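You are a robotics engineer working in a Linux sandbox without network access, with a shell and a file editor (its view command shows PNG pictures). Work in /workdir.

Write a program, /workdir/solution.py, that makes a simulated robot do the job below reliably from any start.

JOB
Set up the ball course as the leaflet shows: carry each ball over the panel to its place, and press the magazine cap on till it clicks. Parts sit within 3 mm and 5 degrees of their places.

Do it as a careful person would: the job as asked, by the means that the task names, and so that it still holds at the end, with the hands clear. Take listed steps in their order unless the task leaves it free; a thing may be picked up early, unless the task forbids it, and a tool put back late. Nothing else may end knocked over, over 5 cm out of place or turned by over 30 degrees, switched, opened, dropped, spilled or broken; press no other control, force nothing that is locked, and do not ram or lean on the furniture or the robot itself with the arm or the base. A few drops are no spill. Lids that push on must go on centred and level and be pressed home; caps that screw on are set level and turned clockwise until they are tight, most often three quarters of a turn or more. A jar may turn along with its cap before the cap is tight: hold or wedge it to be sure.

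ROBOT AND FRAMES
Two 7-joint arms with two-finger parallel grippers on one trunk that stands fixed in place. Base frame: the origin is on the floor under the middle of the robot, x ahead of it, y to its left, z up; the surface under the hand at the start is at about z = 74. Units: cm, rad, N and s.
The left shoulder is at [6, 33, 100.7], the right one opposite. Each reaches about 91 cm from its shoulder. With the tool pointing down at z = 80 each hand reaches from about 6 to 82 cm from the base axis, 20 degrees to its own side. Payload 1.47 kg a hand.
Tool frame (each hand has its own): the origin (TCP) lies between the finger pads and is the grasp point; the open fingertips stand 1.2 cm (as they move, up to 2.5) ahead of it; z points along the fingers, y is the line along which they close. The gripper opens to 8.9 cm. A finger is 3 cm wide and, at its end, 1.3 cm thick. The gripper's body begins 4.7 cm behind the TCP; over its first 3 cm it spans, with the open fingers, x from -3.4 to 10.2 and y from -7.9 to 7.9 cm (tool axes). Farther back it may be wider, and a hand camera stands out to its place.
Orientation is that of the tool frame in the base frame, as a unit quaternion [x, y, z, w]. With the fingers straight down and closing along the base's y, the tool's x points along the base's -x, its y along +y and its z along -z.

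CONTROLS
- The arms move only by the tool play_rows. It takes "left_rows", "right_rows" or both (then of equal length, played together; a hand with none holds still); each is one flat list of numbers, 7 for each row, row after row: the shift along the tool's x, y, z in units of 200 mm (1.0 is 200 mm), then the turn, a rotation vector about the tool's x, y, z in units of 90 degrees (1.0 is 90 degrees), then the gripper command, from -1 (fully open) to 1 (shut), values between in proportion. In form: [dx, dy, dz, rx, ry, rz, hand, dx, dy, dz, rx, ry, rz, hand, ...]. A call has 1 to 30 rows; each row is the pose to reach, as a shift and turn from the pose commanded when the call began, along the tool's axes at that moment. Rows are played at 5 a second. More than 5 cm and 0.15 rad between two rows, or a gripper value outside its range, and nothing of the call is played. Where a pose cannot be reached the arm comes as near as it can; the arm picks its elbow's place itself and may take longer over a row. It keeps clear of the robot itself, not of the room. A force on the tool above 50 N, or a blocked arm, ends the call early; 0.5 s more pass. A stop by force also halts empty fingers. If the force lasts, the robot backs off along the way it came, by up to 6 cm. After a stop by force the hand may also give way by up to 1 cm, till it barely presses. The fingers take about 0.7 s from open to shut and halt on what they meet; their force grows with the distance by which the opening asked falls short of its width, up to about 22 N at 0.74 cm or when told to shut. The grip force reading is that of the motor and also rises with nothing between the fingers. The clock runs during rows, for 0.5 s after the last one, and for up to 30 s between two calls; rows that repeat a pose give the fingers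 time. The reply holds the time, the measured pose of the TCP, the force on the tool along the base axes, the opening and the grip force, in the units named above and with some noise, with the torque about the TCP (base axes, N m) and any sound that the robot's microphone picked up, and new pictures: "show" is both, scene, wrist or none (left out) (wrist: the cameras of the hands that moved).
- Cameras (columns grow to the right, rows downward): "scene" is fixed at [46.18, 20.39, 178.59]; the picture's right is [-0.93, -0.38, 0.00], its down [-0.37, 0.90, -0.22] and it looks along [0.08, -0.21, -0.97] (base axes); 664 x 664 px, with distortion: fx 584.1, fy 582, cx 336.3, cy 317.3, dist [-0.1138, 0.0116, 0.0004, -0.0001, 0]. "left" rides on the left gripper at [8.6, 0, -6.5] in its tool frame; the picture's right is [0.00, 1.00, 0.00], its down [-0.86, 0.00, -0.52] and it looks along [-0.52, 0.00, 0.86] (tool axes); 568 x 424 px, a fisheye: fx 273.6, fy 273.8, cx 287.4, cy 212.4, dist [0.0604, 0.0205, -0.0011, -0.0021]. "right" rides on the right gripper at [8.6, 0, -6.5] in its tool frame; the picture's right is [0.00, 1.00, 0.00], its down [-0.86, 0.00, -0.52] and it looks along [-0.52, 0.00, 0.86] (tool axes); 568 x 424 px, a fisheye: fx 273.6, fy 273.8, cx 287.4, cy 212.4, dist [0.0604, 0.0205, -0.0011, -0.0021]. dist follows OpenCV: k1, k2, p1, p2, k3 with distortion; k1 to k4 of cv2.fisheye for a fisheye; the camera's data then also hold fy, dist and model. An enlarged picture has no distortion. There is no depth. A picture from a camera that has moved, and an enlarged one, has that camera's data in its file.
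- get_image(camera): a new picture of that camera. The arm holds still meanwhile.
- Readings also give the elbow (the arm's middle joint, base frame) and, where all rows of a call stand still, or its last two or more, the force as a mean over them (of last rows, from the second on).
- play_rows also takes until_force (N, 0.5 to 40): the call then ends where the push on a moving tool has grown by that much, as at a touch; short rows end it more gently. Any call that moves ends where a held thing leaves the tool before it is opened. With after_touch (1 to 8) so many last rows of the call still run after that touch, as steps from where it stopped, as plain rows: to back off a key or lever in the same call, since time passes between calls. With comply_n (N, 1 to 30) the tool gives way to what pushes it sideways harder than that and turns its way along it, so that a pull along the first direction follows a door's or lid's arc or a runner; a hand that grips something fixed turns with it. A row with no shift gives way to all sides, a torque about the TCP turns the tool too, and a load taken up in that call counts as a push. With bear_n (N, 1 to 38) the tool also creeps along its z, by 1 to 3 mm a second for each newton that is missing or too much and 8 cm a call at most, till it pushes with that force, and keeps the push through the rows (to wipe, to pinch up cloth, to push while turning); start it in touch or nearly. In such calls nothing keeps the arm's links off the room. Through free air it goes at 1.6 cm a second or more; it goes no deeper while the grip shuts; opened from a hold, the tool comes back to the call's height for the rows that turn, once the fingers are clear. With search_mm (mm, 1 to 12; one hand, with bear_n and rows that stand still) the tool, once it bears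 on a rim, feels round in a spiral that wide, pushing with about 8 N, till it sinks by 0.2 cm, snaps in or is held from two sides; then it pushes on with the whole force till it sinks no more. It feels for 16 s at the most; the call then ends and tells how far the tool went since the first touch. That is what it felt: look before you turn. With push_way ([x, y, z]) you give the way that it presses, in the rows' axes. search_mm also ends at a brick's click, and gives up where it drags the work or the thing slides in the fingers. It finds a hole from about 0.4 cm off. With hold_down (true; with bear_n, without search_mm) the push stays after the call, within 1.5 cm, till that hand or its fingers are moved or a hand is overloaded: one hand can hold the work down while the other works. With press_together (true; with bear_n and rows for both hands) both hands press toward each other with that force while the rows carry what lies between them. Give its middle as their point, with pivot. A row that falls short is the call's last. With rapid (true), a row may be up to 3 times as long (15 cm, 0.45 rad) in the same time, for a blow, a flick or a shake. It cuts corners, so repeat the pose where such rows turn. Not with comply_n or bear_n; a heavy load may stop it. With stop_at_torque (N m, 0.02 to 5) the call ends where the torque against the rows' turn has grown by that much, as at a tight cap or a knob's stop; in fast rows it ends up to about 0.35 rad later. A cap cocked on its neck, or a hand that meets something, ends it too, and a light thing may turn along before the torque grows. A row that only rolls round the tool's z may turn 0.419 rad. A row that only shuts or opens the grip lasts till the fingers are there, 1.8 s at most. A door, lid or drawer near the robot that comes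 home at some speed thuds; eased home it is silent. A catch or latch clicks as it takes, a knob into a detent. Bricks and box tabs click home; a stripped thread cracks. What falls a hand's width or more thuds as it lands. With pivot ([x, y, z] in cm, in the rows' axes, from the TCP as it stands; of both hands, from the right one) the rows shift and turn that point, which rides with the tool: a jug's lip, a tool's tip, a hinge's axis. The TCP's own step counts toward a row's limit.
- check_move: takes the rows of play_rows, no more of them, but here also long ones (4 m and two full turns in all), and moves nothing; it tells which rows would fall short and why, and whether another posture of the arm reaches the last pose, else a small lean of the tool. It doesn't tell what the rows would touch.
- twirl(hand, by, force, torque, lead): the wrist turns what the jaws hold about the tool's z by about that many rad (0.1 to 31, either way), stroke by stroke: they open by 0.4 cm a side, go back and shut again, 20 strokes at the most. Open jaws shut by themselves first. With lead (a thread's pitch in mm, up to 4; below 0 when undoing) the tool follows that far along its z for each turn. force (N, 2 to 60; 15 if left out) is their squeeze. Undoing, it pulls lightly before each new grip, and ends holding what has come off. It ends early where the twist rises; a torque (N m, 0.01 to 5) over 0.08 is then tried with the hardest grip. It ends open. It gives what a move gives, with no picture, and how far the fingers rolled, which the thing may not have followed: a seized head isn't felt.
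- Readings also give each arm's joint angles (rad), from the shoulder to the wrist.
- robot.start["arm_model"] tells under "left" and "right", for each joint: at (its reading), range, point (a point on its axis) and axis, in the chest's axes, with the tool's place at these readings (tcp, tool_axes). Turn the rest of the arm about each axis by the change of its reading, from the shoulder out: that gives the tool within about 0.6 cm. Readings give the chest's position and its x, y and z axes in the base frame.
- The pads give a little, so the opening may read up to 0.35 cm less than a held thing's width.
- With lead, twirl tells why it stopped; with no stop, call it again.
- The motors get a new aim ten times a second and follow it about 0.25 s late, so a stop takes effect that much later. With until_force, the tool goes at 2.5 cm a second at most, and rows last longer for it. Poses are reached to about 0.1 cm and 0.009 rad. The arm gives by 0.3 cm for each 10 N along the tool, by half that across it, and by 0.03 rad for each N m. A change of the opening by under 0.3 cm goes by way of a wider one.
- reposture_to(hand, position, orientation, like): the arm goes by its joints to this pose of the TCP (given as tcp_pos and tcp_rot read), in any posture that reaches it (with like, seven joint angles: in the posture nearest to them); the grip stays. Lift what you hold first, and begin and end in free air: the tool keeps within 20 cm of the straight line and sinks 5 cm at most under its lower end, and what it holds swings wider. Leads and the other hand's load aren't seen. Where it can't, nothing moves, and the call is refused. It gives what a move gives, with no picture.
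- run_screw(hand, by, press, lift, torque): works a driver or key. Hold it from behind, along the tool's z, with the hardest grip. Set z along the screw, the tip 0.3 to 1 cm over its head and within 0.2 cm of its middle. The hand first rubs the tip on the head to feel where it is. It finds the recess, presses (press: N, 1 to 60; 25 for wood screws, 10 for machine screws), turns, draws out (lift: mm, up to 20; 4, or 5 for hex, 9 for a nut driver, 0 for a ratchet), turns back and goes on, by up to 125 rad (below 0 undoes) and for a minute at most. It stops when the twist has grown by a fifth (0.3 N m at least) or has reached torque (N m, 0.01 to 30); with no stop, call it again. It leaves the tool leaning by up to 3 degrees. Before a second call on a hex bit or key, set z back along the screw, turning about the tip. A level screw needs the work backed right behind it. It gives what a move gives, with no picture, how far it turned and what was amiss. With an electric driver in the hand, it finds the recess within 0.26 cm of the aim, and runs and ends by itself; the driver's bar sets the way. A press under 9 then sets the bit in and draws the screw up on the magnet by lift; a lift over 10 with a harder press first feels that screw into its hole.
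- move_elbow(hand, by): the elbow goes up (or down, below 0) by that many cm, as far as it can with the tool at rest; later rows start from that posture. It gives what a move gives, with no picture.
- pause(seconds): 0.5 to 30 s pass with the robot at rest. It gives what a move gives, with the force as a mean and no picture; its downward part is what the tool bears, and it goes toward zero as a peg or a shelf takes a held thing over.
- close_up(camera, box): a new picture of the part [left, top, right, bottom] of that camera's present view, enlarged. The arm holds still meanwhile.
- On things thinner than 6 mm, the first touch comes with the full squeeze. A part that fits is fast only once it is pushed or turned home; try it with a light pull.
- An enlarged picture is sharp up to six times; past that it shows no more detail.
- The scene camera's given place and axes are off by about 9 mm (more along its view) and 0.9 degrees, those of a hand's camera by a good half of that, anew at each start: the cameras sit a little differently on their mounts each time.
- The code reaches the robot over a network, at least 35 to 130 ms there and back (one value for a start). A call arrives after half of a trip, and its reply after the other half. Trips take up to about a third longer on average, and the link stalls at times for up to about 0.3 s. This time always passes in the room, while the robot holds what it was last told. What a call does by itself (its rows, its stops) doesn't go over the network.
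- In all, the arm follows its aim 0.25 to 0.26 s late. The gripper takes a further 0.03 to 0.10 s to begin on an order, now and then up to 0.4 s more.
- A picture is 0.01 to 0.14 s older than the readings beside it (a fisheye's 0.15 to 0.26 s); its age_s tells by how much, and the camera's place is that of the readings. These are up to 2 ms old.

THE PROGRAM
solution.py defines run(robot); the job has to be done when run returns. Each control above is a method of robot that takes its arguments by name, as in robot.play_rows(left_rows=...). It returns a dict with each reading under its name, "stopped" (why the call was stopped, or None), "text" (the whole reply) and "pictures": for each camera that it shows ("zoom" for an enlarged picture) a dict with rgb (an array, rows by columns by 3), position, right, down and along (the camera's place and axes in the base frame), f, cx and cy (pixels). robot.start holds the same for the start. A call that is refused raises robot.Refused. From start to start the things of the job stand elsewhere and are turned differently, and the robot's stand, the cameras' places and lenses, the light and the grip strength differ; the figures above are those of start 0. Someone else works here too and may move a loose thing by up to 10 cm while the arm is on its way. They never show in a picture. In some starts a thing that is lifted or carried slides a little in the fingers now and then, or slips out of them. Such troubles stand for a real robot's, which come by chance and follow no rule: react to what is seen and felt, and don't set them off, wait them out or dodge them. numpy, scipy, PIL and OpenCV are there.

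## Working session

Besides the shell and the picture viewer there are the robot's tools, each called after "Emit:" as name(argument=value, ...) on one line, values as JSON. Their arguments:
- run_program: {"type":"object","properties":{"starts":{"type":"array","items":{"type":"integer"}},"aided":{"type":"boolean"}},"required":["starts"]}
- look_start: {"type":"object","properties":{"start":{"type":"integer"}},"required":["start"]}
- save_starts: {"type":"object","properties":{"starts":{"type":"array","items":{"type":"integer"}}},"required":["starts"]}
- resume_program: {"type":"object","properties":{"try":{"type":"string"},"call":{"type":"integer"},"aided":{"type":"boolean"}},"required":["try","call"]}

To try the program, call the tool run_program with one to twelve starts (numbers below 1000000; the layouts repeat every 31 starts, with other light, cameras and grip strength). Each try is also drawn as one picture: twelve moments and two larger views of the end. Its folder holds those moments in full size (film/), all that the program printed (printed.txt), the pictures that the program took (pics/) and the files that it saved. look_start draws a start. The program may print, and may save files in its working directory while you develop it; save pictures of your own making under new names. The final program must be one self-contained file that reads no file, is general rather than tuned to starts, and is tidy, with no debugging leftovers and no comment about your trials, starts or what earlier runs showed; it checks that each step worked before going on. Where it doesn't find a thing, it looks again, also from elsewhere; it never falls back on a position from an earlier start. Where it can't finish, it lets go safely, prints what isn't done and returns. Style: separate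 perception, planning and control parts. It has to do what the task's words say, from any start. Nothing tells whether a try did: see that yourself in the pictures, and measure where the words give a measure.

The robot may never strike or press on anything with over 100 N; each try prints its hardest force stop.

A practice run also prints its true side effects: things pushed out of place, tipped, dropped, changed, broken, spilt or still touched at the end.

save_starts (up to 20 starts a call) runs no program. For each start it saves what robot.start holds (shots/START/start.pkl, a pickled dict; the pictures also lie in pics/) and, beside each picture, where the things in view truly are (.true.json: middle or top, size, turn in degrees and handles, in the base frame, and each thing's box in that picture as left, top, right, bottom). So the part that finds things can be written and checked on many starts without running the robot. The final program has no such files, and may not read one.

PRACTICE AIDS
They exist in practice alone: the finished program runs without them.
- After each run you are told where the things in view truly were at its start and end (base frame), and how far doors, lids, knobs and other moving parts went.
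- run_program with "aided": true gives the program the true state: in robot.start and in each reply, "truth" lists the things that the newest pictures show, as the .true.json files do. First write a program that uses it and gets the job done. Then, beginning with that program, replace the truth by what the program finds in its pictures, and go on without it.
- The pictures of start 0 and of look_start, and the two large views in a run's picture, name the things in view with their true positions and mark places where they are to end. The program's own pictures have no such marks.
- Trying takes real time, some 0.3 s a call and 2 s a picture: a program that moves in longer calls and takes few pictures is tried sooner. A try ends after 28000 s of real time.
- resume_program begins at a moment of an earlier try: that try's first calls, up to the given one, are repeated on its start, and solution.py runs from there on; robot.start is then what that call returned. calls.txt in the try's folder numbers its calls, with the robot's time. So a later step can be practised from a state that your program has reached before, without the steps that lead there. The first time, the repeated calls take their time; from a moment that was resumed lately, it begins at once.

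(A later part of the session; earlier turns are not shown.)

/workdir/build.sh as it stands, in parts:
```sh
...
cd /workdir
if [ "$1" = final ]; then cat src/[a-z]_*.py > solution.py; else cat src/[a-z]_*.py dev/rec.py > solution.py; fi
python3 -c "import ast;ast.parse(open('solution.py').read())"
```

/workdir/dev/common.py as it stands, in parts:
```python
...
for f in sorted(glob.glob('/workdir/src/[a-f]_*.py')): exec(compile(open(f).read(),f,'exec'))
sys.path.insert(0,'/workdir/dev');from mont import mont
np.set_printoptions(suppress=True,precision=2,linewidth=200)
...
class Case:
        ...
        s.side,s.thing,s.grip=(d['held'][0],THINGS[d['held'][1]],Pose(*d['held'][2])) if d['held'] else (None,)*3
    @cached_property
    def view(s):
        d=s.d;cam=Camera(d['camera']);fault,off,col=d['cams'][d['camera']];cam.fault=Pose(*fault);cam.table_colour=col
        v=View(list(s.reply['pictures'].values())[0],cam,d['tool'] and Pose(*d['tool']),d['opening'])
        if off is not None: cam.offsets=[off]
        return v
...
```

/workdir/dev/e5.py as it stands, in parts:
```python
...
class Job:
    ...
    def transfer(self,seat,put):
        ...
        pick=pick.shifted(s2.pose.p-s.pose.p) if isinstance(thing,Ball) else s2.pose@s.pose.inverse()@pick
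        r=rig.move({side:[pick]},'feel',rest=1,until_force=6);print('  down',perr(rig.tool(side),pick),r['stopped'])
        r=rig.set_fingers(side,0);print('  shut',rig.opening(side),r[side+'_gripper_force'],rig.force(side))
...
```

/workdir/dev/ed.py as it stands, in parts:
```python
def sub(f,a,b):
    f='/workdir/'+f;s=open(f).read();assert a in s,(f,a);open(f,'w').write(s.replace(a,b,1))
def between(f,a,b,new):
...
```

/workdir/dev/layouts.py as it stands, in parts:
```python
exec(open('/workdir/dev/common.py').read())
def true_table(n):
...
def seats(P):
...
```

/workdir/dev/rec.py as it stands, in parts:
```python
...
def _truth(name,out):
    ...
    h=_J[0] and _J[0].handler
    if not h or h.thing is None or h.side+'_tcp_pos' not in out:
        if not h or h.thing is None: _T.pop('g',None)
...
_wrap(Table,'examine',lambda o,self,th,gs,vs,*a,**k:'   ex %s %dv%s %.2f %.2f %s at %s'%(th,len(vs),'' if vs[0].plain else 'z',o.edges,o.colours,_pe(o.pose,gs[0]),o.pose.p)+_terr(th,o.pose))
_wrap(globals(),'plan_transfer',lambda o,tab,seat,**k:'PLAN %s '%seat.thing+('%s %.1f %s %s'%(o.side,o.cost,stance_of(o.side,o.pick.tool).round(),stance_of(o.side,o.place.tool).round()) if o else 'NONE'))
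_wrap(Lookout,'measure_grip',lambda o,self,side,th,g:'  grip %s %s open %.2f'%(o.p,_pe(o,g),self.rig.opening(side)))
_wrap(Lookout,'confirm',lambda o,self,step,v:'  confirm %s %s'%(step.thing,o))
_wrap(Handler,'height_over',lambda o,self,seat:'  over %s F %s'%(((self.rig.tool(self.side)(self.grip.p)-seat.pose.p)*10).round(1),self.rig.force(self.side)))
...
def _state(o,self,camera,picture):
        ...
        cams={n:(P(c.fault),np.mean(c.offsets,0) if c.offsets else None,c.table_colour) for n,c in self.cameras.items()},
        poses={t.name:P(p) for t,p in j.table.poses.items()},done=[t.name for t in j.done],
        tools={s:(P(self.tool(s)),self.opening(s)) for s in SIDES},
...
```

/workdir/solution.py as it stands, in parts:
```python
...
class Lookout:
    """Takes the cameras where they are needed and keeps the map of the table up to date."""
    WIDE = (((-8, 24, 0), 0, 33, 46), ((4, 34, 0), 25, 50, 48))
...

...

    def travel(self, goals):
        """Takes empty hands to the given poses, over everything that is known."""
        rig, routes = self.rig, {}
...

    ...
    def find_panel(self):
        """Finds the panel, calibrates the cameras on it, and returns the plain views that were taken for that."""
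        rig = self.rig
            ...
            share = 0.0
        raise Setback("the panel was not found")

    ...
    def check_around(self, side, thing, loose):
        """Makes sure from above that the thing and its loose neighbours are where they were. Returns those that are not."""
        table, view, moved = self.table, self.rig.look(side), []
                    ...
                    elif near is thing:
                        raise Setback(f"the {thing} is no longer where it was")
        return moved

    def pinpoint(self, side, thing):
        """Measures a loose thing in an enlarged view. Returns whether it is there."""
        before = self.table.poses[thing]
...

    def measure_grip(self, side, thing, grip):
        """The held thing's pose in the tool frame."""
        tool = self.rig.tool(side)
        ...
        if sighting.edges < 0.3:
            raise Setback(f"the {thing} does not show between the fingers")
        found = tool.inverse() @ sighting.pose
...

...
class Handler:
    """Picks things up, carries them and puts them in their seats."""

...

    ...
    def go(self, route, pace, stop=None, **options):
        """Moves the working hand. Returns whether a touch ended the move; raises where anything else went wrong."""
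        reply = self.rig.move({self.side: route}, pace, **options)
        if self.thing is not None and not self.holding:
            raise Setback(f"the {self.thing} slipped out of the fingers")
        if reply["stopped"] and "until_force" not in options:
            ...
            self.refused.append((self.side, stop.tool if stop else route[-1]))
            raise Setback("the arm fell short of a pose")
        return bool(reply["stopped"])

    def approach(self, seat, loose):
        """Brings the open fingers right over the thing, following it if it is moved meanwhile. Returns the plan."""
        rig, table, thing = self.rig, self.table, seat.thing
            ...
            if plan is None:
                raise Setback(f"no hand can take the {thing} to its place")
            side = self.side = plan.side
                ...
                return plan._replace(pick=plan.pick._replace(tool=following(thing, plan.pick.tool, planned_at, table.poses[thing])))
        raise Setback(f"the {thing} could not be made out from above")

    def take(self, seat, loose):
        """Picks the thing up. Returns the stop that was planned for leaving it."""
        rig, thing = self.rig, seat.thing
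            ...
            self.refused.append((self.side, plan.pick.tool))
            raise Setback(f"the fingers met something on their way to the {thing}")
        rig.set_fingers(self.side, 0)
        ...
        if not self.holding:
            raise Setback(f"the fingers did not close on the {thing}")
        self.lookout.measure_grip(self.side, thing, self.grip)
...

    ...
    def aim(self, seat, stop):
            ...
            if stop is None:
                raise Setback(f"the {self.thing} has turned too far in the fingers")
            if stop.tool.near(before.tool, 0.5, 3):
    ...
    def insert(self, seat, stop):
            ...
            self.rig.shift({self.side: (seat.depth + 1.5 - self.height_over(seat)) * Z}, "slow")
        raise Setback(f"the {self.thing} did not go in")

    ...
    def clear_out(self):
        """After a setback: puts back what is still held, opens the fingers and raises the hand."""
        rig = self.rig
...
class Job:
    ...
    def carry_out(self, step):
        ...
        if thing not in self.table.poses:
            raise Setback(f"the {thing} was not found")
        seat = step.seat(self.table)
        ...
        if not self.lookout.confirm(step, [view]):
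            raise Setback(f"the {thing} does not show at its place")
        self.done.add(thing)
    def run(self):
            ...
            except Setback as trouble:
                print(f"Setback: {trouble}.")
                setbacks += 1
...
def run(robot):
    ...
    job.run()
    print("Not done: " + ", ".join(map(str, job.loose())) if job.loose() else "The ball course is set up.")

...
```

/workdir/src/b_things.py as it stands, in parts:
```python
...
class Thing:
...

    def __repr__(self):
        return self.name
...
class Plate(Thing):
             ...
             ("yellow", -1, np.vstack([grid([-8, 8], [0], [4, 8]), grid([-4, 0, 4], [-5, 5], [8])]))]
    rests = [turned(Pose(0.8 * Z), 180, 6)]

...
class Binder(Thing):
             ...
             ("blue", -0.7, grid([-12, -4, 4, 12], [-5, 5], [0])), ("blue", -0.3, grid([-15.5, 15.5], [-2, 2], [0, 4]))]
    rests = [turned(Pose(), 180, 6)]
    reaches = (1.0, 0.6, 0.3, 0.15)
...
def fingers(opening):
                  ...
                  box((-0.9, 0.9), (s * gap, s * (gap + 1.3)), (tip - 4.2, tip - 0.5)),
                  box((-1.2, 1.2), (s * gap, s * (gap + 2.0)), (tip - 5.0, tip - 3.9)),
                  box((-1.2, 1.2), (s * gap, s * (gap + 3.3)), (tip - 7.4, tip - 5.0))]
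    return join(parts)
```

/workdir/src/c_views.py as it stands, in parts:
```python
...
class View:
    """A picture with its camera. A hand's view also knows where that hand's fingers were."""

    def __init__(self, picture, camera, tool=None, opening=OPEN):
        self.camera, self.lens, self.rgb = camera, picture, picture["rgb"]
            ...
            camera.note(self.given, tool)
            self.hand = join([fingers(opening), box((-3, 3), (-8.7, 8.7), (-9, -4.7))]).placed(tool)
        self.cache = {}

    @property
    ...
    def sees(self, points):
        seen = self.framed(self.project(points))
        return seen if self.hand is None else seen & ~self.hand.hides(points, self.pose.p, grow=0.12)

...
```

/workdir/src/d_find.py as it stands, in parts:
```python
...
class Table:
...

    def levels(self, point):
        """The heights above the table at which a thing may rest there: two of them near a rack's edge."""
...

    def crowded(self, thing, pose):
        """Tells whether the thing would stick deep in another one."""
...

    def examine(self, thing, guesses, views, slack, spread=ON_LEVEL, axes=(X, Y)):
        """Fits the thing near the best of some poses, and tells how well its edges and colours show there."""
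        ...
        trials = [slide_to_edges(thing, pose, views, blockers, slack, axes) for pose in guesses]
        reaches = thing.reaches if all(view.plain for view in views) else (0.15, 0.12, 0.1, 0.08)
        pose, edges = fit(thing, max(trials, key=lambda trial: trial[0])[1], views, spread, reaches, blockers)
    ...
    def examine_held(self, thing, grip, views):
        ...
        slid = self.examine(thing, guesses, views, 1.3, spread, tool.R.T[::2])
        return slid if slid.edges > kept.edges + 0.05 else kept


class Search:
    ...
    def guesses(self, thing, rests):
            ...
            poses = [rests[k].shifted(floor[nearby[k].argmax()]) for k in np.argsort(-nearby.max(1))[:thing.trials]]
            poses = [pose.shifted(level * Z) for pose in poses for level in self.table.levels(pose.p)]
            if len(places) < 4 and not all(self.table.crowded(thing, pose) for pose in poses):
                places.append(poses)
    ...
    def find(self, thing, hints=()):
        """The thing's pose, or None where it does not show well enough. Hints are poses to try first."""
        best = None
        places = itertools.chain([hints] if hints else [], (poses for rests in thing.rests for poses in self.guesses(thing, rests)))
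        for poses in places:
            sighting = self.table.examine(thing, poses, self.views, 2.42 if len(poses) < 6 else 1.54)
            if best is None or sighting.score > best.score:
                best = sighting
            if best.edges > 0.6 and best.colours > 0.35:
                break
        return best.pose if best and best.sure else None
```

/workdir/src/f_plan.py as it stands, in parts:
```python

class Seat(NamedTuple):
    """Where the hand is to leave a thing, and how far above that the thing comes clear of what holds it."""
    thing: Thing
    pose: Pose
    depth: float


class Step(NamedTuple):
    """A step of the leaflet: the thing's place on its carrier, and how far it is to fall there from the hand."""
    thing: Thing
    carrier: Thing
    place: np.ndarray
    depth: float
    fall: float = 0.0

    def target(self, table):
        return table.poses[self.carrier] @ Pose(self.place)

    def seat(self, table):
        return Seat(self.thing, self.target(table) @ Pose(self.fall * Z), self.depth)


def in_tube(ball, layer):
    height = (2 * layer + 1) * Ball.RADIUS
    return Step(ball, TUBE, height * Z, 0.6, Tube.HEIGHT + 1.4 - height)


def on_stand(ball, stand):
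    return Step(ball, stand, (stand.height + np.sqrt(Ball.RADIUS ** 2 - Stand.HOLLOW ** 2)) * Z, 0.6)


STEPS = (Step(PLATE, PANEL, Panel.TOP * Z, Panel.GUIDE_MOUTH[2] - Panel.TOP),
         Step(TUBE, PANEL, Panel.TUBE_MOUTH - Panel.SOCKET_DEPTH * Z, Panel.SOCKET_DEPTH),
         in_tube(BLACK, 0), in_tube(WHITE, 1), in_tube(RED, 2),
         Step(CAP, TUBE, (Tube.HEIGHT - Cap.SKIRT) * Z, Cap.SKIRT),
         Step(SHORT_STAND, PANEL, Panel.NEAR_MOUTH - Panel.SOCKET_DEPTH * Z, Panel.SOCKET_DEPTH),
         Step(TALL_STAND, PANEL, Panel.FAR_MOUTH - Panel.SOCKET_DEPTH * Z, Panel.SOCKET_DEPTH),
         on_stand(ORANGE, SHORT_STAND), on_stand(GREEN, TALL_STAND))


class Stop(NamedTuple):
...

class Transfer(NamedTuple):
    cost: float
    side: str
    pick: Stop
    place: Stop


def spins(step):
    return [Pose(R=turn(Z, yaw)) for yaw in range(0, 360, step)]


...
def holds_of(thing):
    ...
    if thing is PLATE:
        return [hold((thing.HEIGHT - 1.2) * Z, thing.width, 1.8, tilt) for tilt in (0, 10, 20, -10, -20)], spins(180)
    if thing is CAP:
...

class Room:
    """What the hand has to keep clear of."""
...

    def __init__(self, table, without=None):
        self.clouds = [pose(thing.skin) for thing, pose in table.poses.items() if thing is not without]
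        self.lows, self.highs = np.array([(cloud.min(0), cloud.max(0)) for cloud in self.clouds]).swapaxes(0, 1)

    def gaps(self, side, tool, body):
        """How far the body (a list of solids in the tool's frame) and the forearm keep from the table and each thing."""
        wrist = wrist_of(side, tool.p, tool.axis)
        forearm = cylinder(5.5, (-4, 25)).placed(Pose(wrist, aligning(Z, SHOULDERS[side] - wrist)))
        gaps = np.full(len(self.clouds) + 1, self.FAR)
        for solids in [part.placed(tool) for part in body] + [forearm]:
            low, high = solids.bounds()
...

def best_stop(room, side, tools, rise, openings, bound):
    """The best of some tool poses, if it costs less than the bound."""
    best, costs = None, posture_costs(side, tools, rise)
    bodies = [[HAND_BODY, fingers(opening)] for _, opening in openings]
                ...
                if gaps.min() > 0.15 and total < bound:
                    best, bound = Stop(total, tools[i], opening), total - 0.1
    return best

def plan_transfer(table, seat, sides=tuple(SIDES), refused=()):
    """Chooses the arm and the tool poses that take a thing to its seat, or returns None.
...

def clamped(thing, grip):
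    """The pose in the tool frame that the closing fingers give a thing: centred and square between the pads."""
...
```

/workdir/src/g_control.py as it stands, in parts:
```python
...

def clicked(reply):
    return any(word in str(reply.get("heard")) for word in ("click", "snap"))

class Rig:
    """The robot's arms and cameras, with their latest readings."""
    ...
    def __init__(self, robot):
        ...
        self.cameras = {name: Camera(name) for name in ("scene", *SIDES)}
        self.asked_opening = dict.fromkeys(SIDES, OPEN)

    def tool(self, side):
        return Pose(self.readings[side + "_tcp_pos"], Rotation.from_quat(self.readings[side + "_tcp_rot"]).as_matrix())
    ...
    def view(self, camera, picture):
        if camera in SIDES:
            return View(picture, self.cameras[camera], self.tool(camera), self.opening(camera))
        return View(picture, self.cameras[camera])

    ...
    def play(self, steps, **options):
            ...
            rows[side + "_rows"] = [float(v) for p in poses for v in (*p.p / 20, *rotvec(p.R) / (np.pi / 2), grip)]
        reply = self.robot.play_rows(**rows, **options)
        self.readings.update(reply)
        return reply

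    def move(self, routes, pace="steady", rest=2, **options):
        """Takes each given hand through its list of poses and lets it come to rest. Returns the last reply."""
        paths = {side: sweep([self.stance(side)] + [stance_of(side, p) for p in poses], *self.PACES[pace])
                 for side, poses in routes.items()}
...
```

```bash
cd /workdir; cp -r src src_v1; cd dev; python3 - <<'E'
from ed import *
# ---- things
sub('src/b_things.py','rests = [turned(Pose(0.8 * Z), 180, 6)]','rests = [turned(Pose(), 180, 6)]')
sub('src/b_things.py','''                  box((-1.2, 1.2), (s * gap, s * (gap + 2.0)), (tip - 5.0, tip - 3.9)),
''','''                  box((-1.2, 1.2), (s * gap, s * (gap + 2.6)), (tip - 5.0, tip - 3.7)),
''')
sub('src/b_things.py','''    def __repr__(self):''','''    @cached_property
    def middle(self):
        return np.mean(self.solids.bounds(), axis=0)

    def __repr__(self):''')
# ---- views
sub('src/c_views.py','''    """A picture with its camera. A hand's view also knows where that hand's fingers were."""

    def __init__(self, picture, camera, tool=None, opening=OPEN):''','''    """A picture with its camera. A hand's view also knows where its own fingers and the other hand were."""

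    def __init__(self, picture, camera, tool=None, opening=OPEN, other_hand=()):''')
sub('src/c_views.py','''(-9, -4.7))]).placed(tool)
''','''(-9, -4.7))]).placed(tool)
            self.screens = join([self.hand, *other_hand])
''')
sub('src/c_views.py','~self.hand.hides(points','~self.screens.hides(points')
# ---- finding
between('src/d_find.py','    def levels(self, point):','    def crowded','''    def with_thing(self, thing, pose):
        return Table(self.panel, {**self.poses, thing: pose})

    def levels(self, point):
        """The heights above the table at which a part may rest there: several near a rack's edge or if a rack is not known."""
        levels = [0.0]
        for carrier in (PANEL, PARTS_RACK, BALL_RACK):
            half = carrier.BASE.half[0]
            outside = (abs(self.poses[carrier].inverse()(point)) - half)[:2].max() if carrier in self.poses else 0.0
            if outside < -1.0:
                return [2 * half[2]]
            if outside < 1.0:
                levels.append(2 * half[2])
        return levels

''')
sub('src/d_find.py','''            poses = [pose.shifted(level * Z) for pose in poses for level in self.table.levels(pose.p)]
''','''            if thing in PARTS:
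                poses = [pose.shifted(level * Z) for pose in poses for level in self.table.levels(pose(thing.middle))]
''')
sub('src/d_find.py','''        return slid if slid.edges > kept.edges + 0.05 else kept
''','''        return slid if slid.edges > max(kept.edges + 0.1, 0.4) else kept

    def colour_of(self, view, points):
        """Tells black and red from a ball that is neither."""
        fits = dict(zip(COLOURS, colours_at([view], self.panel, points).mean(0)))
        return "red" if fits["red"] > 0.4 else "black" if fits["black"] > 0.5 else "white"
''')
between('src/d_find.py','        best = None\n        places','XXXX' if 0 else None,'''        best = None
        seeds = (poses for rests in thing.rests for poses in self.guesses(thing, rests))
        for poses in itertools.chain(([hint] for hint in hints), seeds):
            sighting = self.table.examine(thing, poses, self.views, 2.42 if len(poses) < 6 else 1.54)
            if thing in PARTS and len(self.views) > 2 and 0.15 < sighting.edges:
                freed = self.table.examine(thing, [sighting.pose], self.views, 0, FREE, reaches=(0.9, 0.6, *thing.reaches))
                sighting = freed if freed.edges > sighting.edges + 0.1 else sighting
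            if best is None or sighting.score > best.score:
                best = sighting
            if best.edges > 0.6 and best.colours > 0.35:
                break
        return best.pose if best and best.sure else None
''')
sub('src/d_find.py','spread=ON_LEVEL, axes=(X, Y)):','spread=ON_LEVEL, axes=(X, Y), reaches=None):')
sub('src/d_find.py','reaches = thing.reaches if all(view.plain for view in views) else (0.15, 0.12, 0.1, 0.08)','reaches = reaches or (thing.reaches if all(view.plain for view in views) else (0.15, 0.12, 0.1, 0.08))')

# ---- planning
between('src/f_plan.py','\n\nclass Seat','class Transfer','''

class Seat(NamedTuple):
    """Where the hand is to leave a thing, how far above that it comes clear of its holder, and how hard to push it there."""
    thing: Thing
    pose: Pose
    depth: float
    push: float


def on_level(thing, pose):
    return Seat(thing, pose, 0.6, 3.0) if isinstance(thing, Ball) else Seat(thing, pose, 2.0, 6.0)


class Step(NamedTuple):
    """A step of the leaflet: the thing's place on its carrier, and how far it is to fall there from the hand."""
    thing: Thing
    carrier: Thing
    place: np.ndarray
    depth: float
    push: float
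    fall: float = 0.0

    def target(self, table):
        return table.poses[self.carrier] @ Pose(self.place)

    def seat(self, table):
        return Seat(self.thing, self.target(table) @ Pose(self.fall * Z), self.depth, self.push)

    def is_done(self, table):
        return {self.thing, self.carrier} <= set(table.poses) and is_at(self.thing, table.poses[self.thing], self.target(table))


def is_at(thing, pose, target, cm=0.35):
    lean = 0 if isinstance(thing, Ball) else angle_between(pose.axis, target.axis)
    return np.linalg.norm(pose(thing.middle) - target(thing.middle)) < cm and lean < 4.5


def in_tube(ball, layer):
    height = (2 * layer + 1) * Ball.RADIUS
    return Step(ball, TUBE, height * Z, 0.6, 0.0, Tube.HEIGHT + 1.4 - height)


def on_stand(ball, stand):
    return Step(ball, stand, (stand.height + np.sqrt(Ball.RADIUS ** 2 - Stand.HOLLOW ** 2)) * Z, 0.6, 3.0)


def in_socket(thing, mouth, depth=Panel.SOCKET_DEPTH):
    return Step(thing, PANEL, mouth - depth * Z, depth, 8.0)


STEPS = (in_socket(PLATE, Panel.GUIDE_MOUTH, Panel.GUIDE_MOUTH[2] - Panel.TOP),
         in_socket(TUBE, Panel.TUBE_MOUTH),
         in_tube(BLACK, 0), in_tube(WHITE, 1), in_tube(RED, 2),
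         Step(CAP, TUBE, (Tube.HEIGHT - Cap.SKIRT) * Z, Cap.SKIRT, 20.0),
         in_socket(SHORT_STAND, Panel.NEAR_MOUTH), in_socket(TALL_STAND, Panel.FAR_MOUTH),
         on_stand(ORANGE, SHORT_STAND), on_stand(GREEN, TALL_STAND))


def open_steps(table):
    return [step for step in STEPS if not step.is_done(table)]


class Stop(NamedTuple):
    """A tool pose at which to take or leave a thing, how wide the fingers open there and how much room they have."""
    cost: float
    tool: Pose
    opening: float
    gap: float


''')
sub('src/f_plan.py','''    pick: Stop
    place: Stop
''','''    pick: Stop
    place: Stop

    @property
    def roomy(self):
        return self.pick.gap > 0.45
''')
sub('src/f_plan.py','''        return [hold((thing.HEIGHT - 1.2) * Z, thing.width, 1.8, tilt) for tilt in (0, 10, 20, -10, -20)], spins(180)''',
'''        return [hold((along, 0, thing.HEIGHT - 1.2), thing.width, 1.8, tilt)
                for along in (0, 2.5, -2.5) for tilt in (0, 10, 20, -10, -20)], spins(180)''')
sub('src/f_plan.py','''class Room:''','''def forearm(side, tool):
    wrist = wrist_of(side, tool.p, tool.axis)
    return cylinder(5.5, (-4, 25)).placed(Pose(wrist, aligning(Z, SHOULDERS[side] - wrist)))


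class Room:''')
sub('src/f_plan.py','''    def __init__(self, table, without=None):
        self.clouds = [pose(thing.skin) for thing, pose in table.poses.items() if thing is not without]
''','''    def __init__(self, table, without=None, more=()):
        self.clouds = [pose(thing.skin) for thing, pose in table.poses.items() if thing is not without] + list(more)
''')
sub('src/f_plan.py','''        wrist = wrist_of(side, tool.p, tool.axis)
        forearm = cylinder(5.5, (-4, 25)).placed(Pose(wrist, aligning(Z, SHOULDERS[side] - wrist)))
        gaps =''','''        gaps =''')
sub('src/f_plan.py','+ [forearm]:','+ [forearm(side, tool)]:')
sub('src/f_plan.py','''def best_stop(room, side, tools, rise, openings, bound):
    """The best of some tool poses, if it costs less than the bound."""
    best, costs = None, posture_costs(side, tools, rise)''','''def best_stop(room, side, tools, rise, openings, bound, drawbacks=0.0):
    """The best of some tool poses, if it costs less than the bound."""
    best, costs = None, posture_costs(side, tools, rise) + drawbacks''')
sub('src/f_plan.py','Stop(total, tools[i], opening), total - 0.1','Stop(total, tools[i], opening, gaps.min()), total - 0.1')
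between('src/f_plan.py','def plan_transfer','def clamped','''def plan_transfer(table, seat, refused=(), any_roomy=False):
    """Chooses the arm and the tool poses that take a thing to its seat, or returns None.

    `refused` lists sides and tool poses that have turned out not to work.
    """
    thing, start = seat.thing, table.poses[seat.thing]
    room, (holds, turns), best = Room(table, thing), holds_of(thing), None
    if isinstance(thing, Ball):
        start = Pose(start.p)

    def stop(side, pose, way, rise, openings, bound, drawback=0.0):
        tools = [pose @ spin @ way for spin in turns]
        failed = [any(side == s and tool.near(other, 1.0, 20) for s, other in refused) for tool in tools]
        return best_stop(room, side, tools, rise, openings, bound, drawback + np.where(failed, np.inf, 0.0))

    for way, side in itertools.product(holds, SIDES):
        bound, lopsided = best.cost if best else 30.0, 0.4 * abs(way.p[0]) if thing is PLATE else 0.0
        pick = stop(side, start, way, 4.0, [(0, thing.width + 2.4), (0.8, thing.width + 1.2)], bound, lopsided)
        place = pick and stop(side, seat.pose, way, seat.depth + 2, [(0, thing.width + 1.5)], bound - pick.cost)
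        if place:
            best = Transfer(pick.cost + place.cost, side, pick, place)
            if any_roomy and best.roomy:
                break
    return best


def has_room(table, seat, refused):
    plan = plan_transfer(table, seat, refused, any_roomy=True)
    return plan is not None and plan.roomy


def will_have_room(table, step, refused):
    """Tells whether the hand will get at the step's thing easily once the steps before it are done."""
    for earlier in itertools.takewhile(lambda other_step: other_step is not step, STEPS):
        if not earlier.is_done(table):
            table = table.with_thing(earlier.thing, earlier.target(table))
    return has_room(table, step.seat(table), refused)


def free_spots(table, thing):
    """A few places on the bare table, beside or in front of the panel, that lie well apart from everything."""
    spots = table.panel(grid(np.arange(-18, 7, 2), np.arange(-44, 39, 2), [0]))
    room = np.minimum(table.solids(without=[thing]).distance(spots + Z), 10) - 0.01 * abs(spots[:, 1])
    chosen = []
    for spot in spots[np.argsort(-room)][:np.count_nonzero(room > 5)]:
        if len(chosen) < 3 and all(np.linalg.norm(spot - taken) > 15 for taken in chosen):
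            chosen.append(spot)
    return chosen


def plan_clearing(table, refused):
    """A seat on the bare table for a thing that would be hard to get at when its turn comes, or that is in another's way."""
    steps = [step for step in open_steps(table) if step.thing in table.poses]
    for step in steps:
        if will_have_room(table, step, refused):
            continue
        at = table.poses[step.thing].p
        for mover in steps[steps.index(step):]:
            thing = mover.thing
            if thing is PLATE or np.linalg.norm(table.poses[thing].p - at) > 14:
                continue
            for spot in free_spots(table, thing):
                seat = on_level(thing, thing.rests[0][0].shifted(spot))
                after = table.with_thing(thing, seat.pose)
                if not will_have_room(after, step, refused):
                    continue
                if will_have_room(after, mover, refused) and has_room(table, seat, refused):
                    return seat
    return None


def plan_watch(table, side, seat, holder):
    """Where the free hand stands to see a thing from the side while the other hand, at `holder`, seats it. May be None."""
    arm = join([join([HAND_BODY, fingers(seat.thing.width)]).placed(holder), forearm(other(side), holder)])
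    room = Room(table, more=[arm._replace(half=arm.half + 4.0).skin(3.0)])
    screens, points = join([table.solids(without=[TUBE]), arm]), seat.pose(seat.thing.skin[::7]) + 0.5 * seat.depth * Z
    tools, drawbacks = [], []
    for bearing, slant in itertools.product(range(0, 360, 15), (52, 62)):
        sight, facing = turn(Z, bearing) @ turn(Y, -slant) @ -Z, stance((0, 0, 0), bearing, slant + 9)
        tool = room.above(facing.shifted(points.mean(0) - 30 * sight - facing(CAMERA_MOUNT.p)), [HAND_BODY, fingers(OPEN)])
        hidden = screens.hides(points, tool(CAMERA_MOUNT.p)).mean()
        tools.append(tool)
        drawbacks.append(4 * hidden + 3 * (1 - abs(sight @ holder.R[:, 1])))
    stop = best_stop(room, side, tools, 0.0, [(0, OPEN)], 30.0, np.array(drawbacks))
    return stop and stop.tool


''')
sub('src/f_plan.py','''        for mover in steps[steps.index(step):]:''','''        for mover in steps[number:]:''')
sub('src/f_plan.py','''    for step in steps:
        if will_have_room''','''    for number, step in enumerate(steps):
        if will_have_room''')

# ---- control
between('src/g_control.py','def clicked','class Rig','')
sub('src/g_control.py','''        self.asked_opening = dict.fromkeys(SIDES, OPEN)
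''','''        self.asked_opening = dict.fromkeys(SIDES, OPEN)
        self.clicks = 0
''')
sub('src/g_control.py','''            return View(picture, self.cameras[camera], self.tool(camera), self.opening(camera))
''','''            other_hand = [part.placed(self.tool(other(camera))) for part in (HAND_BODY, fingers(self.opening(other(camera))))]
            return View(picture, self.cameras[camera], self.tool(camera), self.opening(camera), other_hand)
''')
sub('src/g_control.py','''        reply = self.robot.play_rows(**rows, **options)
        self.readings.update(reply)
''','''        try:
            reply = self.robot.play_rows(**rows, **options)
        except self.robot.Refused as refusal:
            raise Setback(f"a move was refused ({refusal})") from refusal
        self.readings.update(reply)
        self.clicks += any(word in str(reply.get("heard")) for word in ("click", "snap"))
''')
E
cat > /workdir/src/h_job.py <<'E'


class Lookout:
    """Takes the cameras where they are needed and keeps the map of the table up to date."""
    WIDE = (((-8, 24, 0), 0, 33, 46), ((4, 34, 0), 25, 50, 48))
    CLOSE = (((0, 2, 3), 40, 35, 33), ((0, 2, 3), -95, 35, 33))

    def __init__(self, rig):
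        self.rig, self.table, self.watcher = rig, None, None

    def travel(self, goals):
        """Takes empty hands to the given poses, over everything that is known."""
        rig, routes = self.rig, {}
        if self.watcher in goals:
            self.watcher = None
        for side, goal in goals.items():
            if not rig.tool(side).near(goal, 1, 3):
                body = [HAND_BODY, fingers(max(rig.opening(side), rig.asked_opening[side]))]
                routes[side] = Room(self.table).flight(side, [rig.tool(side), goal], body) if self.table else [goal]
        if routes:
            rig.move(routes, "quick")

    def park(self, *sides):
        self.travel({side: parking(side) for side in sides})

    def tour(self, middle, enlarge=False):
        """Goes round the table with both hands and returns the views."""
        rig, views = self.rig, []

        def station(side, offset, yaw, tilt, distance):
            return drawn_in(side, viewpoint(middle + np.multiply(offset, (1, SIDES[side], 1)), yaw * SIDES[side], tilt, distance))

        rig.asked_opening = dict.fromkeys(SIDES, OPEN)
        for stop in self.WIDE:
            self.travel({side: station(side, *stop) for side in SIDES})
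            views += [rig.look(side) for side in SIDES]
        for side, stop in itertools.product(reversed(SIDES), self.CLOSE):
            self.travel({side: station(side, *stop), other(side): parking(other(side))})
            views.append(rig.look(side))
            if enlarge:
                views.append(rig.close_up(side, middle + grid((-8, 8), (-17, 17), [Panel.TOP])))
        self.park(*SIDES)
        return views + [rig.look("scene")]

    def find_panel(self):
        """Finds the panel, calibrates the cameras on it, and returns the plain views that were taken for that."""
        rig = self.rig
        guess, share = rough_panel(rig.start_views())
        rig.shift({side: max(110 - rig.tool(side).p[2], 0) * Z for side in SIDES}, "quick", rest=0)
        for _ in range(3):
            if share < 0.3:
                self.travel({side: stance((40, 22 * sign, 115), 0, 35) for side, sign in SIDES.items()})
                guess, share = rough_panel([rig.look(camera) for camera in rig.cameras])
            if guess is not None:
                views = self.tour(guess.p, enlarge=True)
                panel, agreeing = calibrate(views, guess)
                if all(sum(view.camera.name == side for view in agreeing) >= 3 for side in SIDES):
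                    self.table = Table(panel)
                    return [view for view in views if view.plain and (view.camera.name in SIDES or view in agreeing)]
            share = 0.0
        raise Setback("the panel was not found")

    def search(self, views, things):
        """Looks for the things all over the table, first where they were last seen and where they belong."""
        table = self.table
        search = Search(table, views, table.panel.p[:2] + (8, -8), (42, 62))
        for thing in things:
            hints = [table.poses.pop(thing)] if thing in table.poses else []
            hints += [step.target(table) for step in STEPS if step.thing is thing and step.carrier in table.poses and not step.fall]
            if thing is PARTS_RACK and PLATE in table.poses:
                hints += [table.poses[PLATE] @ spin @ PartsRack.SLOT.inverse() for spin in spins(180)]
            pose = search.find(thing, hints)
            if pose is not None:
                table.poses[thing] = pose

    def survey(self):
        self.search(self.find_panel(), (LEAFLET, BINDER, BALL_RACK, PLATE, PARTS_RACK, *PARTS[1:]))

    def take_stock(self):
        """Looks round the table, makes sure of what has been placed and finds everything else anew."""
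        table = self.table
        self.park(*SIDES)
        for step in open_steps(table)[:1]:
            if step.fall:
                self.peek(step, "left")
        views = self.tour(table.panel.p)
        settled = [step.thing for step in STEPS if step.is_done(table)
                   and (step.fall or table.examine(step.thing, [table.poses[step.thing]], views, 0).edges > 0.3)]
        if len(settled) < len(PARTS):
            self.search(views, [thing for thing in (BALL_RACK, PARTS_RACK, *PARTS) if thing not in settled])

    def check_around(self, side, thing):
        """Makes sure from above that the thing and its loose neighbours are where they were. Returns those that are not."""
        table, view, moved = self.table, self.rig.look(side), []
        middle, loose = table.poses[thing].p, [step.thing for step in open_steps(table)]
        for near in [thing] + [t for t in loose if t is not thing and t in table.poses]:
            before = table.poses[near]
            if near is thing or np.linalg.norm(before.p - middle) < 26 and table.shows(near, view):
                sighting = table.examine(near, [before], [view], 0.44)
                if near is thing and sighting.sure:
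                    table.poses[near] = sighting.pose
                elif near is thing or sighting.edges < 0.3:
                    pose = Search(table, [view], before.p[:2], (20, 20)).find(near)
                    if pose is not None:
                        table.poses[near] = pose
                        moved.append(near)
                    elif near is thing:
                        raise Setback(f"the {thing} is no longer where it was")
        return moved

    def pinpoint(self, side, thing):
        """Measures a loose thing in an enlarged view. Returns whether it is there."""
        before = self.table.poses[thing]
        view = self.rig.close_up(side, before(thing.skin))
        sighting = self.table.examine(thing, [before], [view], 0.66, STANDING)
        if sighting.sure:
            self.table.poses[thing] = sighting.pose
        return sighting.sure

    def watch(self, side, seat, holder):
        """Brings the free hand's camera to the side of the seat."""
        tool = plan_watch(self.table, side, seat, holder)
        if tool is not None:
            self.rig.asked_opening[side] = OPEN
            self.travel({side: tool})
            self.watcher = side

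    def close_ups(self, side, thing, pose):
        return [self.rig.close_up(camera, pose(thing.skin), 1.5) for camera in (side, self.watcher) if camera]

    def measure_grip(self, side, thing, grip):
        """The held thing's pose in the tool frame."""
        tool = self.rig.tool(side)
        sighting = self.table.examine_held(thing, grip, self.close_ups(side, thing, tool @ grip))
        if sighting.edges < 0.25:
            raise Setback(f"the {thing} does not show between the fingers")
        return tool.inverse() @ sighting.pose

    def confirm(self, side, thing, left_at):
        """Notes the pose of a thing that has just been let go, if it shows there."""
        sighting = self.table.examine(thing, [left_at], self.close_ups(side, thing, left_at), 0.3, FREE)
        if sighting.edges > 0.35:
            self.table.poses[thing] = sighting.pose

    def peek(self, step, side):
        """Looks down the tube, and notes the step's ball there if it lies on top."""
        mouth, target = self.table.poses[TUBE](Tube.HEIGHT * Z), step.target(self.table)
        self.travel({side: viewpoint(mouth, azimuth(mouth - SHOULDERS[side]), 31, 20)})
        if self.table.colour_of(self.rig.look(side), target(0.8 * spokes(12))) == step.thing.colour:
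            self.table.poses[step.thing] = target


class Handler:
    """Picks things up, carries them and puts them in their seats."""

    def __init__(self, rig, lookout):
        self.rig, self.lookout, self.table = rig, lookout, lookout.table
        self.refused = []
        self.side = self.thing = self.grip = self.origin = None

    @property
    def holding(self):
        return self.thing is not None and abs(self.rig.opening(self.side) - self.thing.width + 0.1) < 0.4

    @property
    def held_pose(self):
        return self.rig.tool(self.side) @ self.grip

    def height_over(self, seat):
        return (self.held_pose.p - seat.pose.p)[2]

    def check_hold(self):
        if self.thing is not None and not self.holding:
            raise Setback(f"the {self.thing} slipped out of the fingers")

    def go(self, route, pace, stop=None, **options):
        """Moves the working hand. Returns whether a touch ended the move; raises where anything else went wrong."""
        reply = self.rig.move({self.side: route}, pace, **options)
        self.check_hold()
        if reply["stopped"] and "until_force" not in options:
            raise Setback(reply["stopped"])
        if not reply["stopped"] and not self.rig.tool(self.side).near(route[-1], 1.0, 4):
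            self.refused.append((self.side, stop.tool if stop else route[-1]))
            raise Setback("the arm fell short of a pose")
        return bool(reply["stopped"])

    def shift(self, vector, pace, **options):
        self.rig.shift({self.side: vector}, pace, **options)
        self.check_hold()

    def line_up(self, tool, point, within):
        """Takes out what a move to the tool pose has left sideways at a point of the tool frame."""
        for _ in range(3):
            error = tool(point) - self.rig.tool(self.side)(point)
            if np.hypot(*error[:2]) > within:
                self.shift(error, "slow", rest=1)

    def approach(self, seat):
        """Brings the open fingers right over the thing, following it if it is moved meanwhile. Returns the plan."""
        rig, table, thing = self.rig, self.table, seat.thing
        for _ in range(4):
            plan, planned_at = plan_transfer(table, seat, self.refused), table.poses[thing]
            if plan is None:
                raise Setback(f"no hand can take the {thing} to its place")
            side = self.side = plan.side
            self.lookout.park(other(side))
            rig.asked_opening[side] = plan.pick.opening
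            self.lookout.travel({side: plan.pick.tool})
            if self.lookout.check_around(side, thing):
                continue
            tool = following(thing, plan.pick.tool, planned_at, table.poses[thing])
            top, tips = thing.solids.placed(table.poses[thing]).bounds()[1], fingers(plan.pick.opening).placed(tool).bounds()[0]
            self.go([leaned(side, tool.shifted((top[2] + 1.5 - tips[2]) * Z))], "steady", plan.pick)
            if not self.lookout.pinpoint(side, thing):
                raise Setback(f"the {thing} could not be made out from above")
            return plan._replace(pick=plan.pick._replace(tool=following(thing, plan.pick.tool, planned_at, table.poses[thing])))
        raise Setback(f"things kept moving round the {thing}")

    def take(self, seat):
        """Picks the thing up. Returns the stop that was planned for leaving it."""
        rig, thing = self.rig, seat.thing
        plan = self.approach(seat)
        if self.go([plan.pick.tool.shifted(2 * Z), plan.pick.tool], "feel", plan.pick, rest=1, until_force=5):
            self.refused.append((self.side, plan.pick.tool))
            raise Setback(f"the fingers met something on their way to the {thing}")
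        self.line_up(plan.pick.tool, 0 * Z, 0.12)
        rig.set_fingers(self.side, 0)
        start = self.table.poses.pop(thing)
        self.thing, self.grip = thing, clamped(thing, rig.tool(self.side).inverse() @ start)
        self.origin = on_level(thing, start), plan.pick
        if not self.holding:
            raise Setback(f"the fingers did not close on the {thing}")
        self.go([rig.tool(self.side).shifted(3 * Z)], "slow", rest=0)
        return plan.place

    def hover(self, seat, stop):
        return leaned(self.side, stop.tool.shifted((seat.depth + 2.5) * Z))

    def carry(self, seat, stop, by_way_of=()):
        """Carries the thing to above its seat, where the other hand comes to watch unless it is a ball."""
        side, over = self.side, self.hover(seat, stop)
        body = [HAND_BODY, fingers(self.thing.width), self.thing.solids.placed(self.grip)]
        between = [Pose((*point[:2], over.p[2]), over.R) for point in by_way_of]
        self.lookout.park(other(side))
        self.go(Room(self.table).flight(side, [self.rig.tool(side), *between, over], body) + [over], "steady", stop)
        if not isinstance(self.thing, Ball):
            self.lookout.watch(other(side), seat, stop.tool)

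    def aim(self, seat, stop):
        """Looks how the thing sits in the fingers. Returns the stop that seats it."""
        for _ in range(4):
            self.grip = self.lookout.measure_grip(self.side, self.thing, self.grip)
            planned, stop = stop, plan_place(self.table, seat, self.side, self.grip, stop)
            if stop is None:
                raise Setback(f"the {self.thing} has turned too far in the fingers")
            if stop.tool.near(planned.tool, 1.0, 4):
                break
            if stop.tool.near(planned.tool, 8, 30):
                self.go([self.hover(seat, stop)], "slow", stop)
            else:
                self.carry(seat, stop)
        return stop

    def lower(self, seat, stop, goal):
        """Leads the thing into its seat and pushes it home, unless it catches on the way in."""
        path = corner_first(seat.depth) if self.thing is PLATE else [Pose((seat.depth + z) * Z) for z in (0.4, -0.5)]
        first, *lead = (goal.shifted(pose.p) if self.thing is not PLATE else seat.pose @ pose @ seat.pose.inverse() @ goal for pose in path)
        self.go([first], "slow", stop, rest=1)
        self.line_up(first, self.grip.p, 0.06)
        if seat.depth > 1:
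            if self.go(lead, "creep", stop, rest=0, until_force=7):
                return
            self.go([goal.shifted(0.4 * Z)], "feel", stop, rest=0, until_force=10)
        beyond = 0.5 + 0.03 * seat.push if seat.push else 0.0
        self.shift(-(self.height_over(seat) + beyond) * Z, "creep", rest=1, until_force=seat.push or 4)

    def is_seated(self, seat):
        if isinstance(self.thing, Ball):
            return self.height_over(seat) < 0.6
        self.grip = self.lookout.measure_grip(self.side, self.thing, self.grip)
        return is_at(self.thing, self.held_pose, seat.pose, 0.6 if self.thing is CAP else 0.35)

    def put(self, seat, stop):
        """Seats the thing, lets go of it and raises the hand. Returns where the thing was left."""
        for aside in (0 * X, 0 * X, 0 * X, *(0.15 * spokes(4))):
            stop = self.aim(seat, stop)
            self.lower(seat, stop, stop.tool.shifted(aside))
            if self.is_seated(seat):
                break
            self.shift((seat.depth + 2 - self.height_over(seat)) * Z, "slow")
        else:
            raise Setback(f"the {self.thing} did not go in")
        left_at = self.held_pose
        self.rig.set_fingers(self.side, stop.opening)
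        self.thing = None
        self.go([leaned(self.side, self.rig.tool(self.side).shifted(rise * Z)) for rise in (3.5, 7)], "slow")
        return left_at

    def press(self, top):
        """Presses on a point from above with the shut fingertips."""
        side, facing = self.side, Pose(R=self.rig.tool(self.side).R)
        tips = fingers(0).placed(facing).skin(0.3)
        touch = facing.shifted(top - tips[tips[:, 2] < tips[:, 2].min() + 0.03].mean(0))
        self.rig.set_fingers(side, 0)
        self.go([touch.shifted(1.5 * Z)], "slow")
        self.shift(-2.8 * Z, "creep", rest=1, until_force=28)
        self.rig.asked_opening[side] = OPEN
        self.go([leaned(side, touch.shifted(7 * Z))], "slow")

    def clear_out(self):
        """After a setback: puts back what is still held, opens the fingers and raises the hand."""
        rig = self.rig
        if self.holding:
            seat, stop = self.origin
            try:
                self.carry(seat, stop)
                self.table.poses[seat.thing] = self.put(seat, stop)
            except Setback:
                if self.holding:
                    rig.shift({self.side: -self.height_over(seat) * Z}, "feel", until_force=4)
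        if self.side:
            rig.set_fingers(self.side, min(OPEN, max(rig.opening(self.side), rig.asked_opening[self.side] - 1.5) + 1.5))
            rig.shift({self.side: 3 * Z}, "slow", rest=0)
        self.thing = None


# ======================================================================================
# The job
# ======================================================================================

class Job:
    MOST_SETBACKS = 4
    MOST_CLEARINGS = 4

    def __init__(self, robot):
        self.rig = Rig(robot)
        self.lookout = Lookout(self.rig)
        self.handler = None
        self.clearings = 0
        self.cap_pressed = False

    @property
    def table(self):
        return self.lookout.table

    def make_room(self):
        """Moves things that are, or will be, hard to get at or in the way to the bare table."""
        handler = self.handler
        while self.clearings < self.MOST_CLEARINGS and (seat := plan_clearing(self.table, handler.refused)):
            self.clearings += 1
            stop = handler.take(seat)
            handler.carry(seat, stop)
            self.lookout.confirm(handler.side, seat.thing, handler.put(seat, stop))

    def carry_out(self, step):
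        handler, thing = self.handler, step.thing
        self.make_room()
        if thing not in self.table.poses:
            raise Setback(f"the {thing} was not found")
        seat = step.seat(self.table)
        stop = handler.take(seat)
        handler.carry(seat, stop, [self.table.panel(2 * Y)] if isinstance(thing, Ball) else [])
        clicks = self.rig.clicks
        left_at = handler.put(seat, stop)
        if thing is CAP and self.rig.clicks == clicks:
            handler.press(left_at(Cap.HEIGHT * Z))
        if step.fall:
            self.lookout.peek(step, handler.side)
        else:
            self.lookout.confirm(handler.side, thing, left_at)
        if not step.is_done(self.table):
            raise Setback(f"the {thing} does not show at its place")

    def work(self):
        """Takes the open steps in their order, and looks everything over after a setback and at the end."""
        setbacks = 0
        while open_steps(self.table) and setbacks < self.MOST_SETBACKS:
            try:
                while steps := open_steps(self.table):
                    self.carry_out(steps[0])
            except Setback as trouble:
                print(f"Setback: {trouble}.")
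                setbacks += 1
                self.handler.clear_out()
            self.lookout.take_stock()

    def run(self):
        """Returns the things that are not at their places in the end."""
        try:
            self.lookout.survey()
            self.handler = Handler(self.rig, self.lookout)
            self.work()
        except Setback as trouble:
            print(f"Giving up: {trouble}.")
        return [step.thing for step in (open_steps(self.table) if self.table else STEPS)]


def run(robot):
    left = Job(robot).run()
    print("Not in place: " + ", ".join(map(str, left)) if left else "The ball course is set up.")
E
python3 - <<'E'
import sys;sys.path.insert(0,'/workdir/dev')
from ed import *
sub('dev/rec.py',"""_wrap(Lookout,'confirm',lambda o,self,step,v:'  confirm %s %s'%(step.thing,o))""","""_wrap(Table,'colour_of',lambda o,self,v,pts:'  peek %s %s'%(o,dict((c,round(float(x),2)) for c,x in zip(COLOURS,colours_at([v],self.panel,pts).mean(0)) if x>.05)))
_wrap(globals(),'plan_watch',lambda o,tab,side,*a:'  watch %s'%(o and stance_of(side,o).round()))
_wrap(globals(),'plan_clearing',lambda o,*a:o and 'CLEAR %s %s'%(o.thing,o.pose.p))""")
sub('dev/rec.py',"""lambda o,tab,seat,**k:'PLAN %s '%seat.thing+('%s %.1f %s %s'%(o.side,o.cost,""","""lambda o,tab,seat,*a,**k:not k and 'PLAN %s '%seat.thing+('%s %.1f gap %.2f %s %s'%(o.side,o.cost,o.pick.gap,""")
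sub('dev/rec.py',"done=[t.name for t in j.done],","")
sub('dev/rec.py',"    if not h or h.thing is None or h.side","    if not h or h.thing is None or _J[0].rig.asked_opening[h.side]>0 or h.side")
sub('dev/common.py',"d['tool'] and Pose(*d['tool']),d['opening'])","d['tool'] and Pose(*d['tool']),d['opening'],[p.placed(Pose(*t)) for k,(t,o) in d['tools'].items() if k!=d['camera'] for p in (HAND_BODY,fingers(o))])")
E
cd /workdir; ./build.sh; cat dev/layouts.py
```

```text
exec(open('/workdir/dev/common.py').read())
def true_table(n):
    """Table from the saved truth (ball colours in truth order; panel from rough fit snapped to its grid)."""
    st=pickle.load(open(f'/workdir/shots/{n}/start.pkl','rb'))
    T=run_truth(f'x_start{n}')
    f=f'/workdir/shots/{n}/panel.npy'
    if not os.path.exists(f):
        V=[View(p,Camera(k)) for k,p in st['pictures'].items()]
        g=rough_panel(V)[0];c=max((panel_in_view(v,g) for v in V),key=lambda t:t[1])[0].p
        np.save(f,[round((c[0]-.5)/5)*5+.5,round(c[1]/5)*5,74])
    tab=Table(Pose(np.load(f)))
    def put(thing,t,h):
        R=turn(Z,t['yaw'])
        if t['tilt']: R=turn(Z,{0:-5,15:None,27:None}.get(n) or 0)@turn(Y,t['tilt'])
        tab.poses[thing]=Pose(np.array(t['centre'])-R[:,2]*h,R)
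    for thing,name,h in((PLATE,'hurdle plate',4.25),(TUBE,'magazine tube',6.1),(TALL_STAND,'tall ball stand',5.4),(SHORT_STAND,'short ball stand',3.4),(CAP,'magazine cap',.9),(PARTS_RACK,'parts rack',1.3),(BALL_RACK,'ball rack',.5)):
        if name in T: put(thing,T[name][0],h)
    for thing,t in zip((BLACK,WHITE,RED,GREEN,ORANGE),T.get('practice ball',[])): put(thing,t,0)
    tab.poses[BINDER]=tab.panel@Pose((22.3,-57.3,0))
    return tab
def seats(P):
    t=P@Pose(Panel.TUBE_MOUTH-2.5*Z);a=P@Pose(Panel.NEAR_MOUTH-2.3*Z);b=P@Pose(Panel.FAR_MOUTH-2.3*Z)
    return [Seat(PLATE,P@Pose(3*Z),4),Seat(TUBE,t,2.5)]+[Seat(x,t.shifted(Z*13.4),1) for x in(BLACK,WHITE,RED)]+[Seat(CAP,t.shifted(Z*10.7),1.5),Seat(SHORT_STAND,a,2.3),Seat(TALL_STAND,b,2.3),Seat(ORANGE,a.shifted(Z*8.19),.5),Seat(GREEN,b.shifted(Z*12.19),.5)]
if __name__=='__main__':
  for n in range(int(sys.argv[1]),int(sys.argv[2])):
    tab=true_table(n);out=[];t0=time.time()
    for s in seats(tab.panel):
        if s.thing not in tab.poses: out.append('-');continue
        p=plan_transfer(tab,s)
        if not p: out.append(s.thing.name[:4]+' NONE')
        else: out.append('%s %s%.0f %d,%d'%(s.thing.name[:2],p.side[0],p.cost,angle_between(p.pick.tool.axis,-Z),angle_between(p.place.tool.axis,-Z)))
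        tab.poses[s.thing]=s.pose
        if s.thing in(BLACK,WHITE,RED): del tab.poses[s.thing]
    print(n,tab.panel.p[:2],'%.0fs'%(time.time()-t0),'|'.join(out))
```

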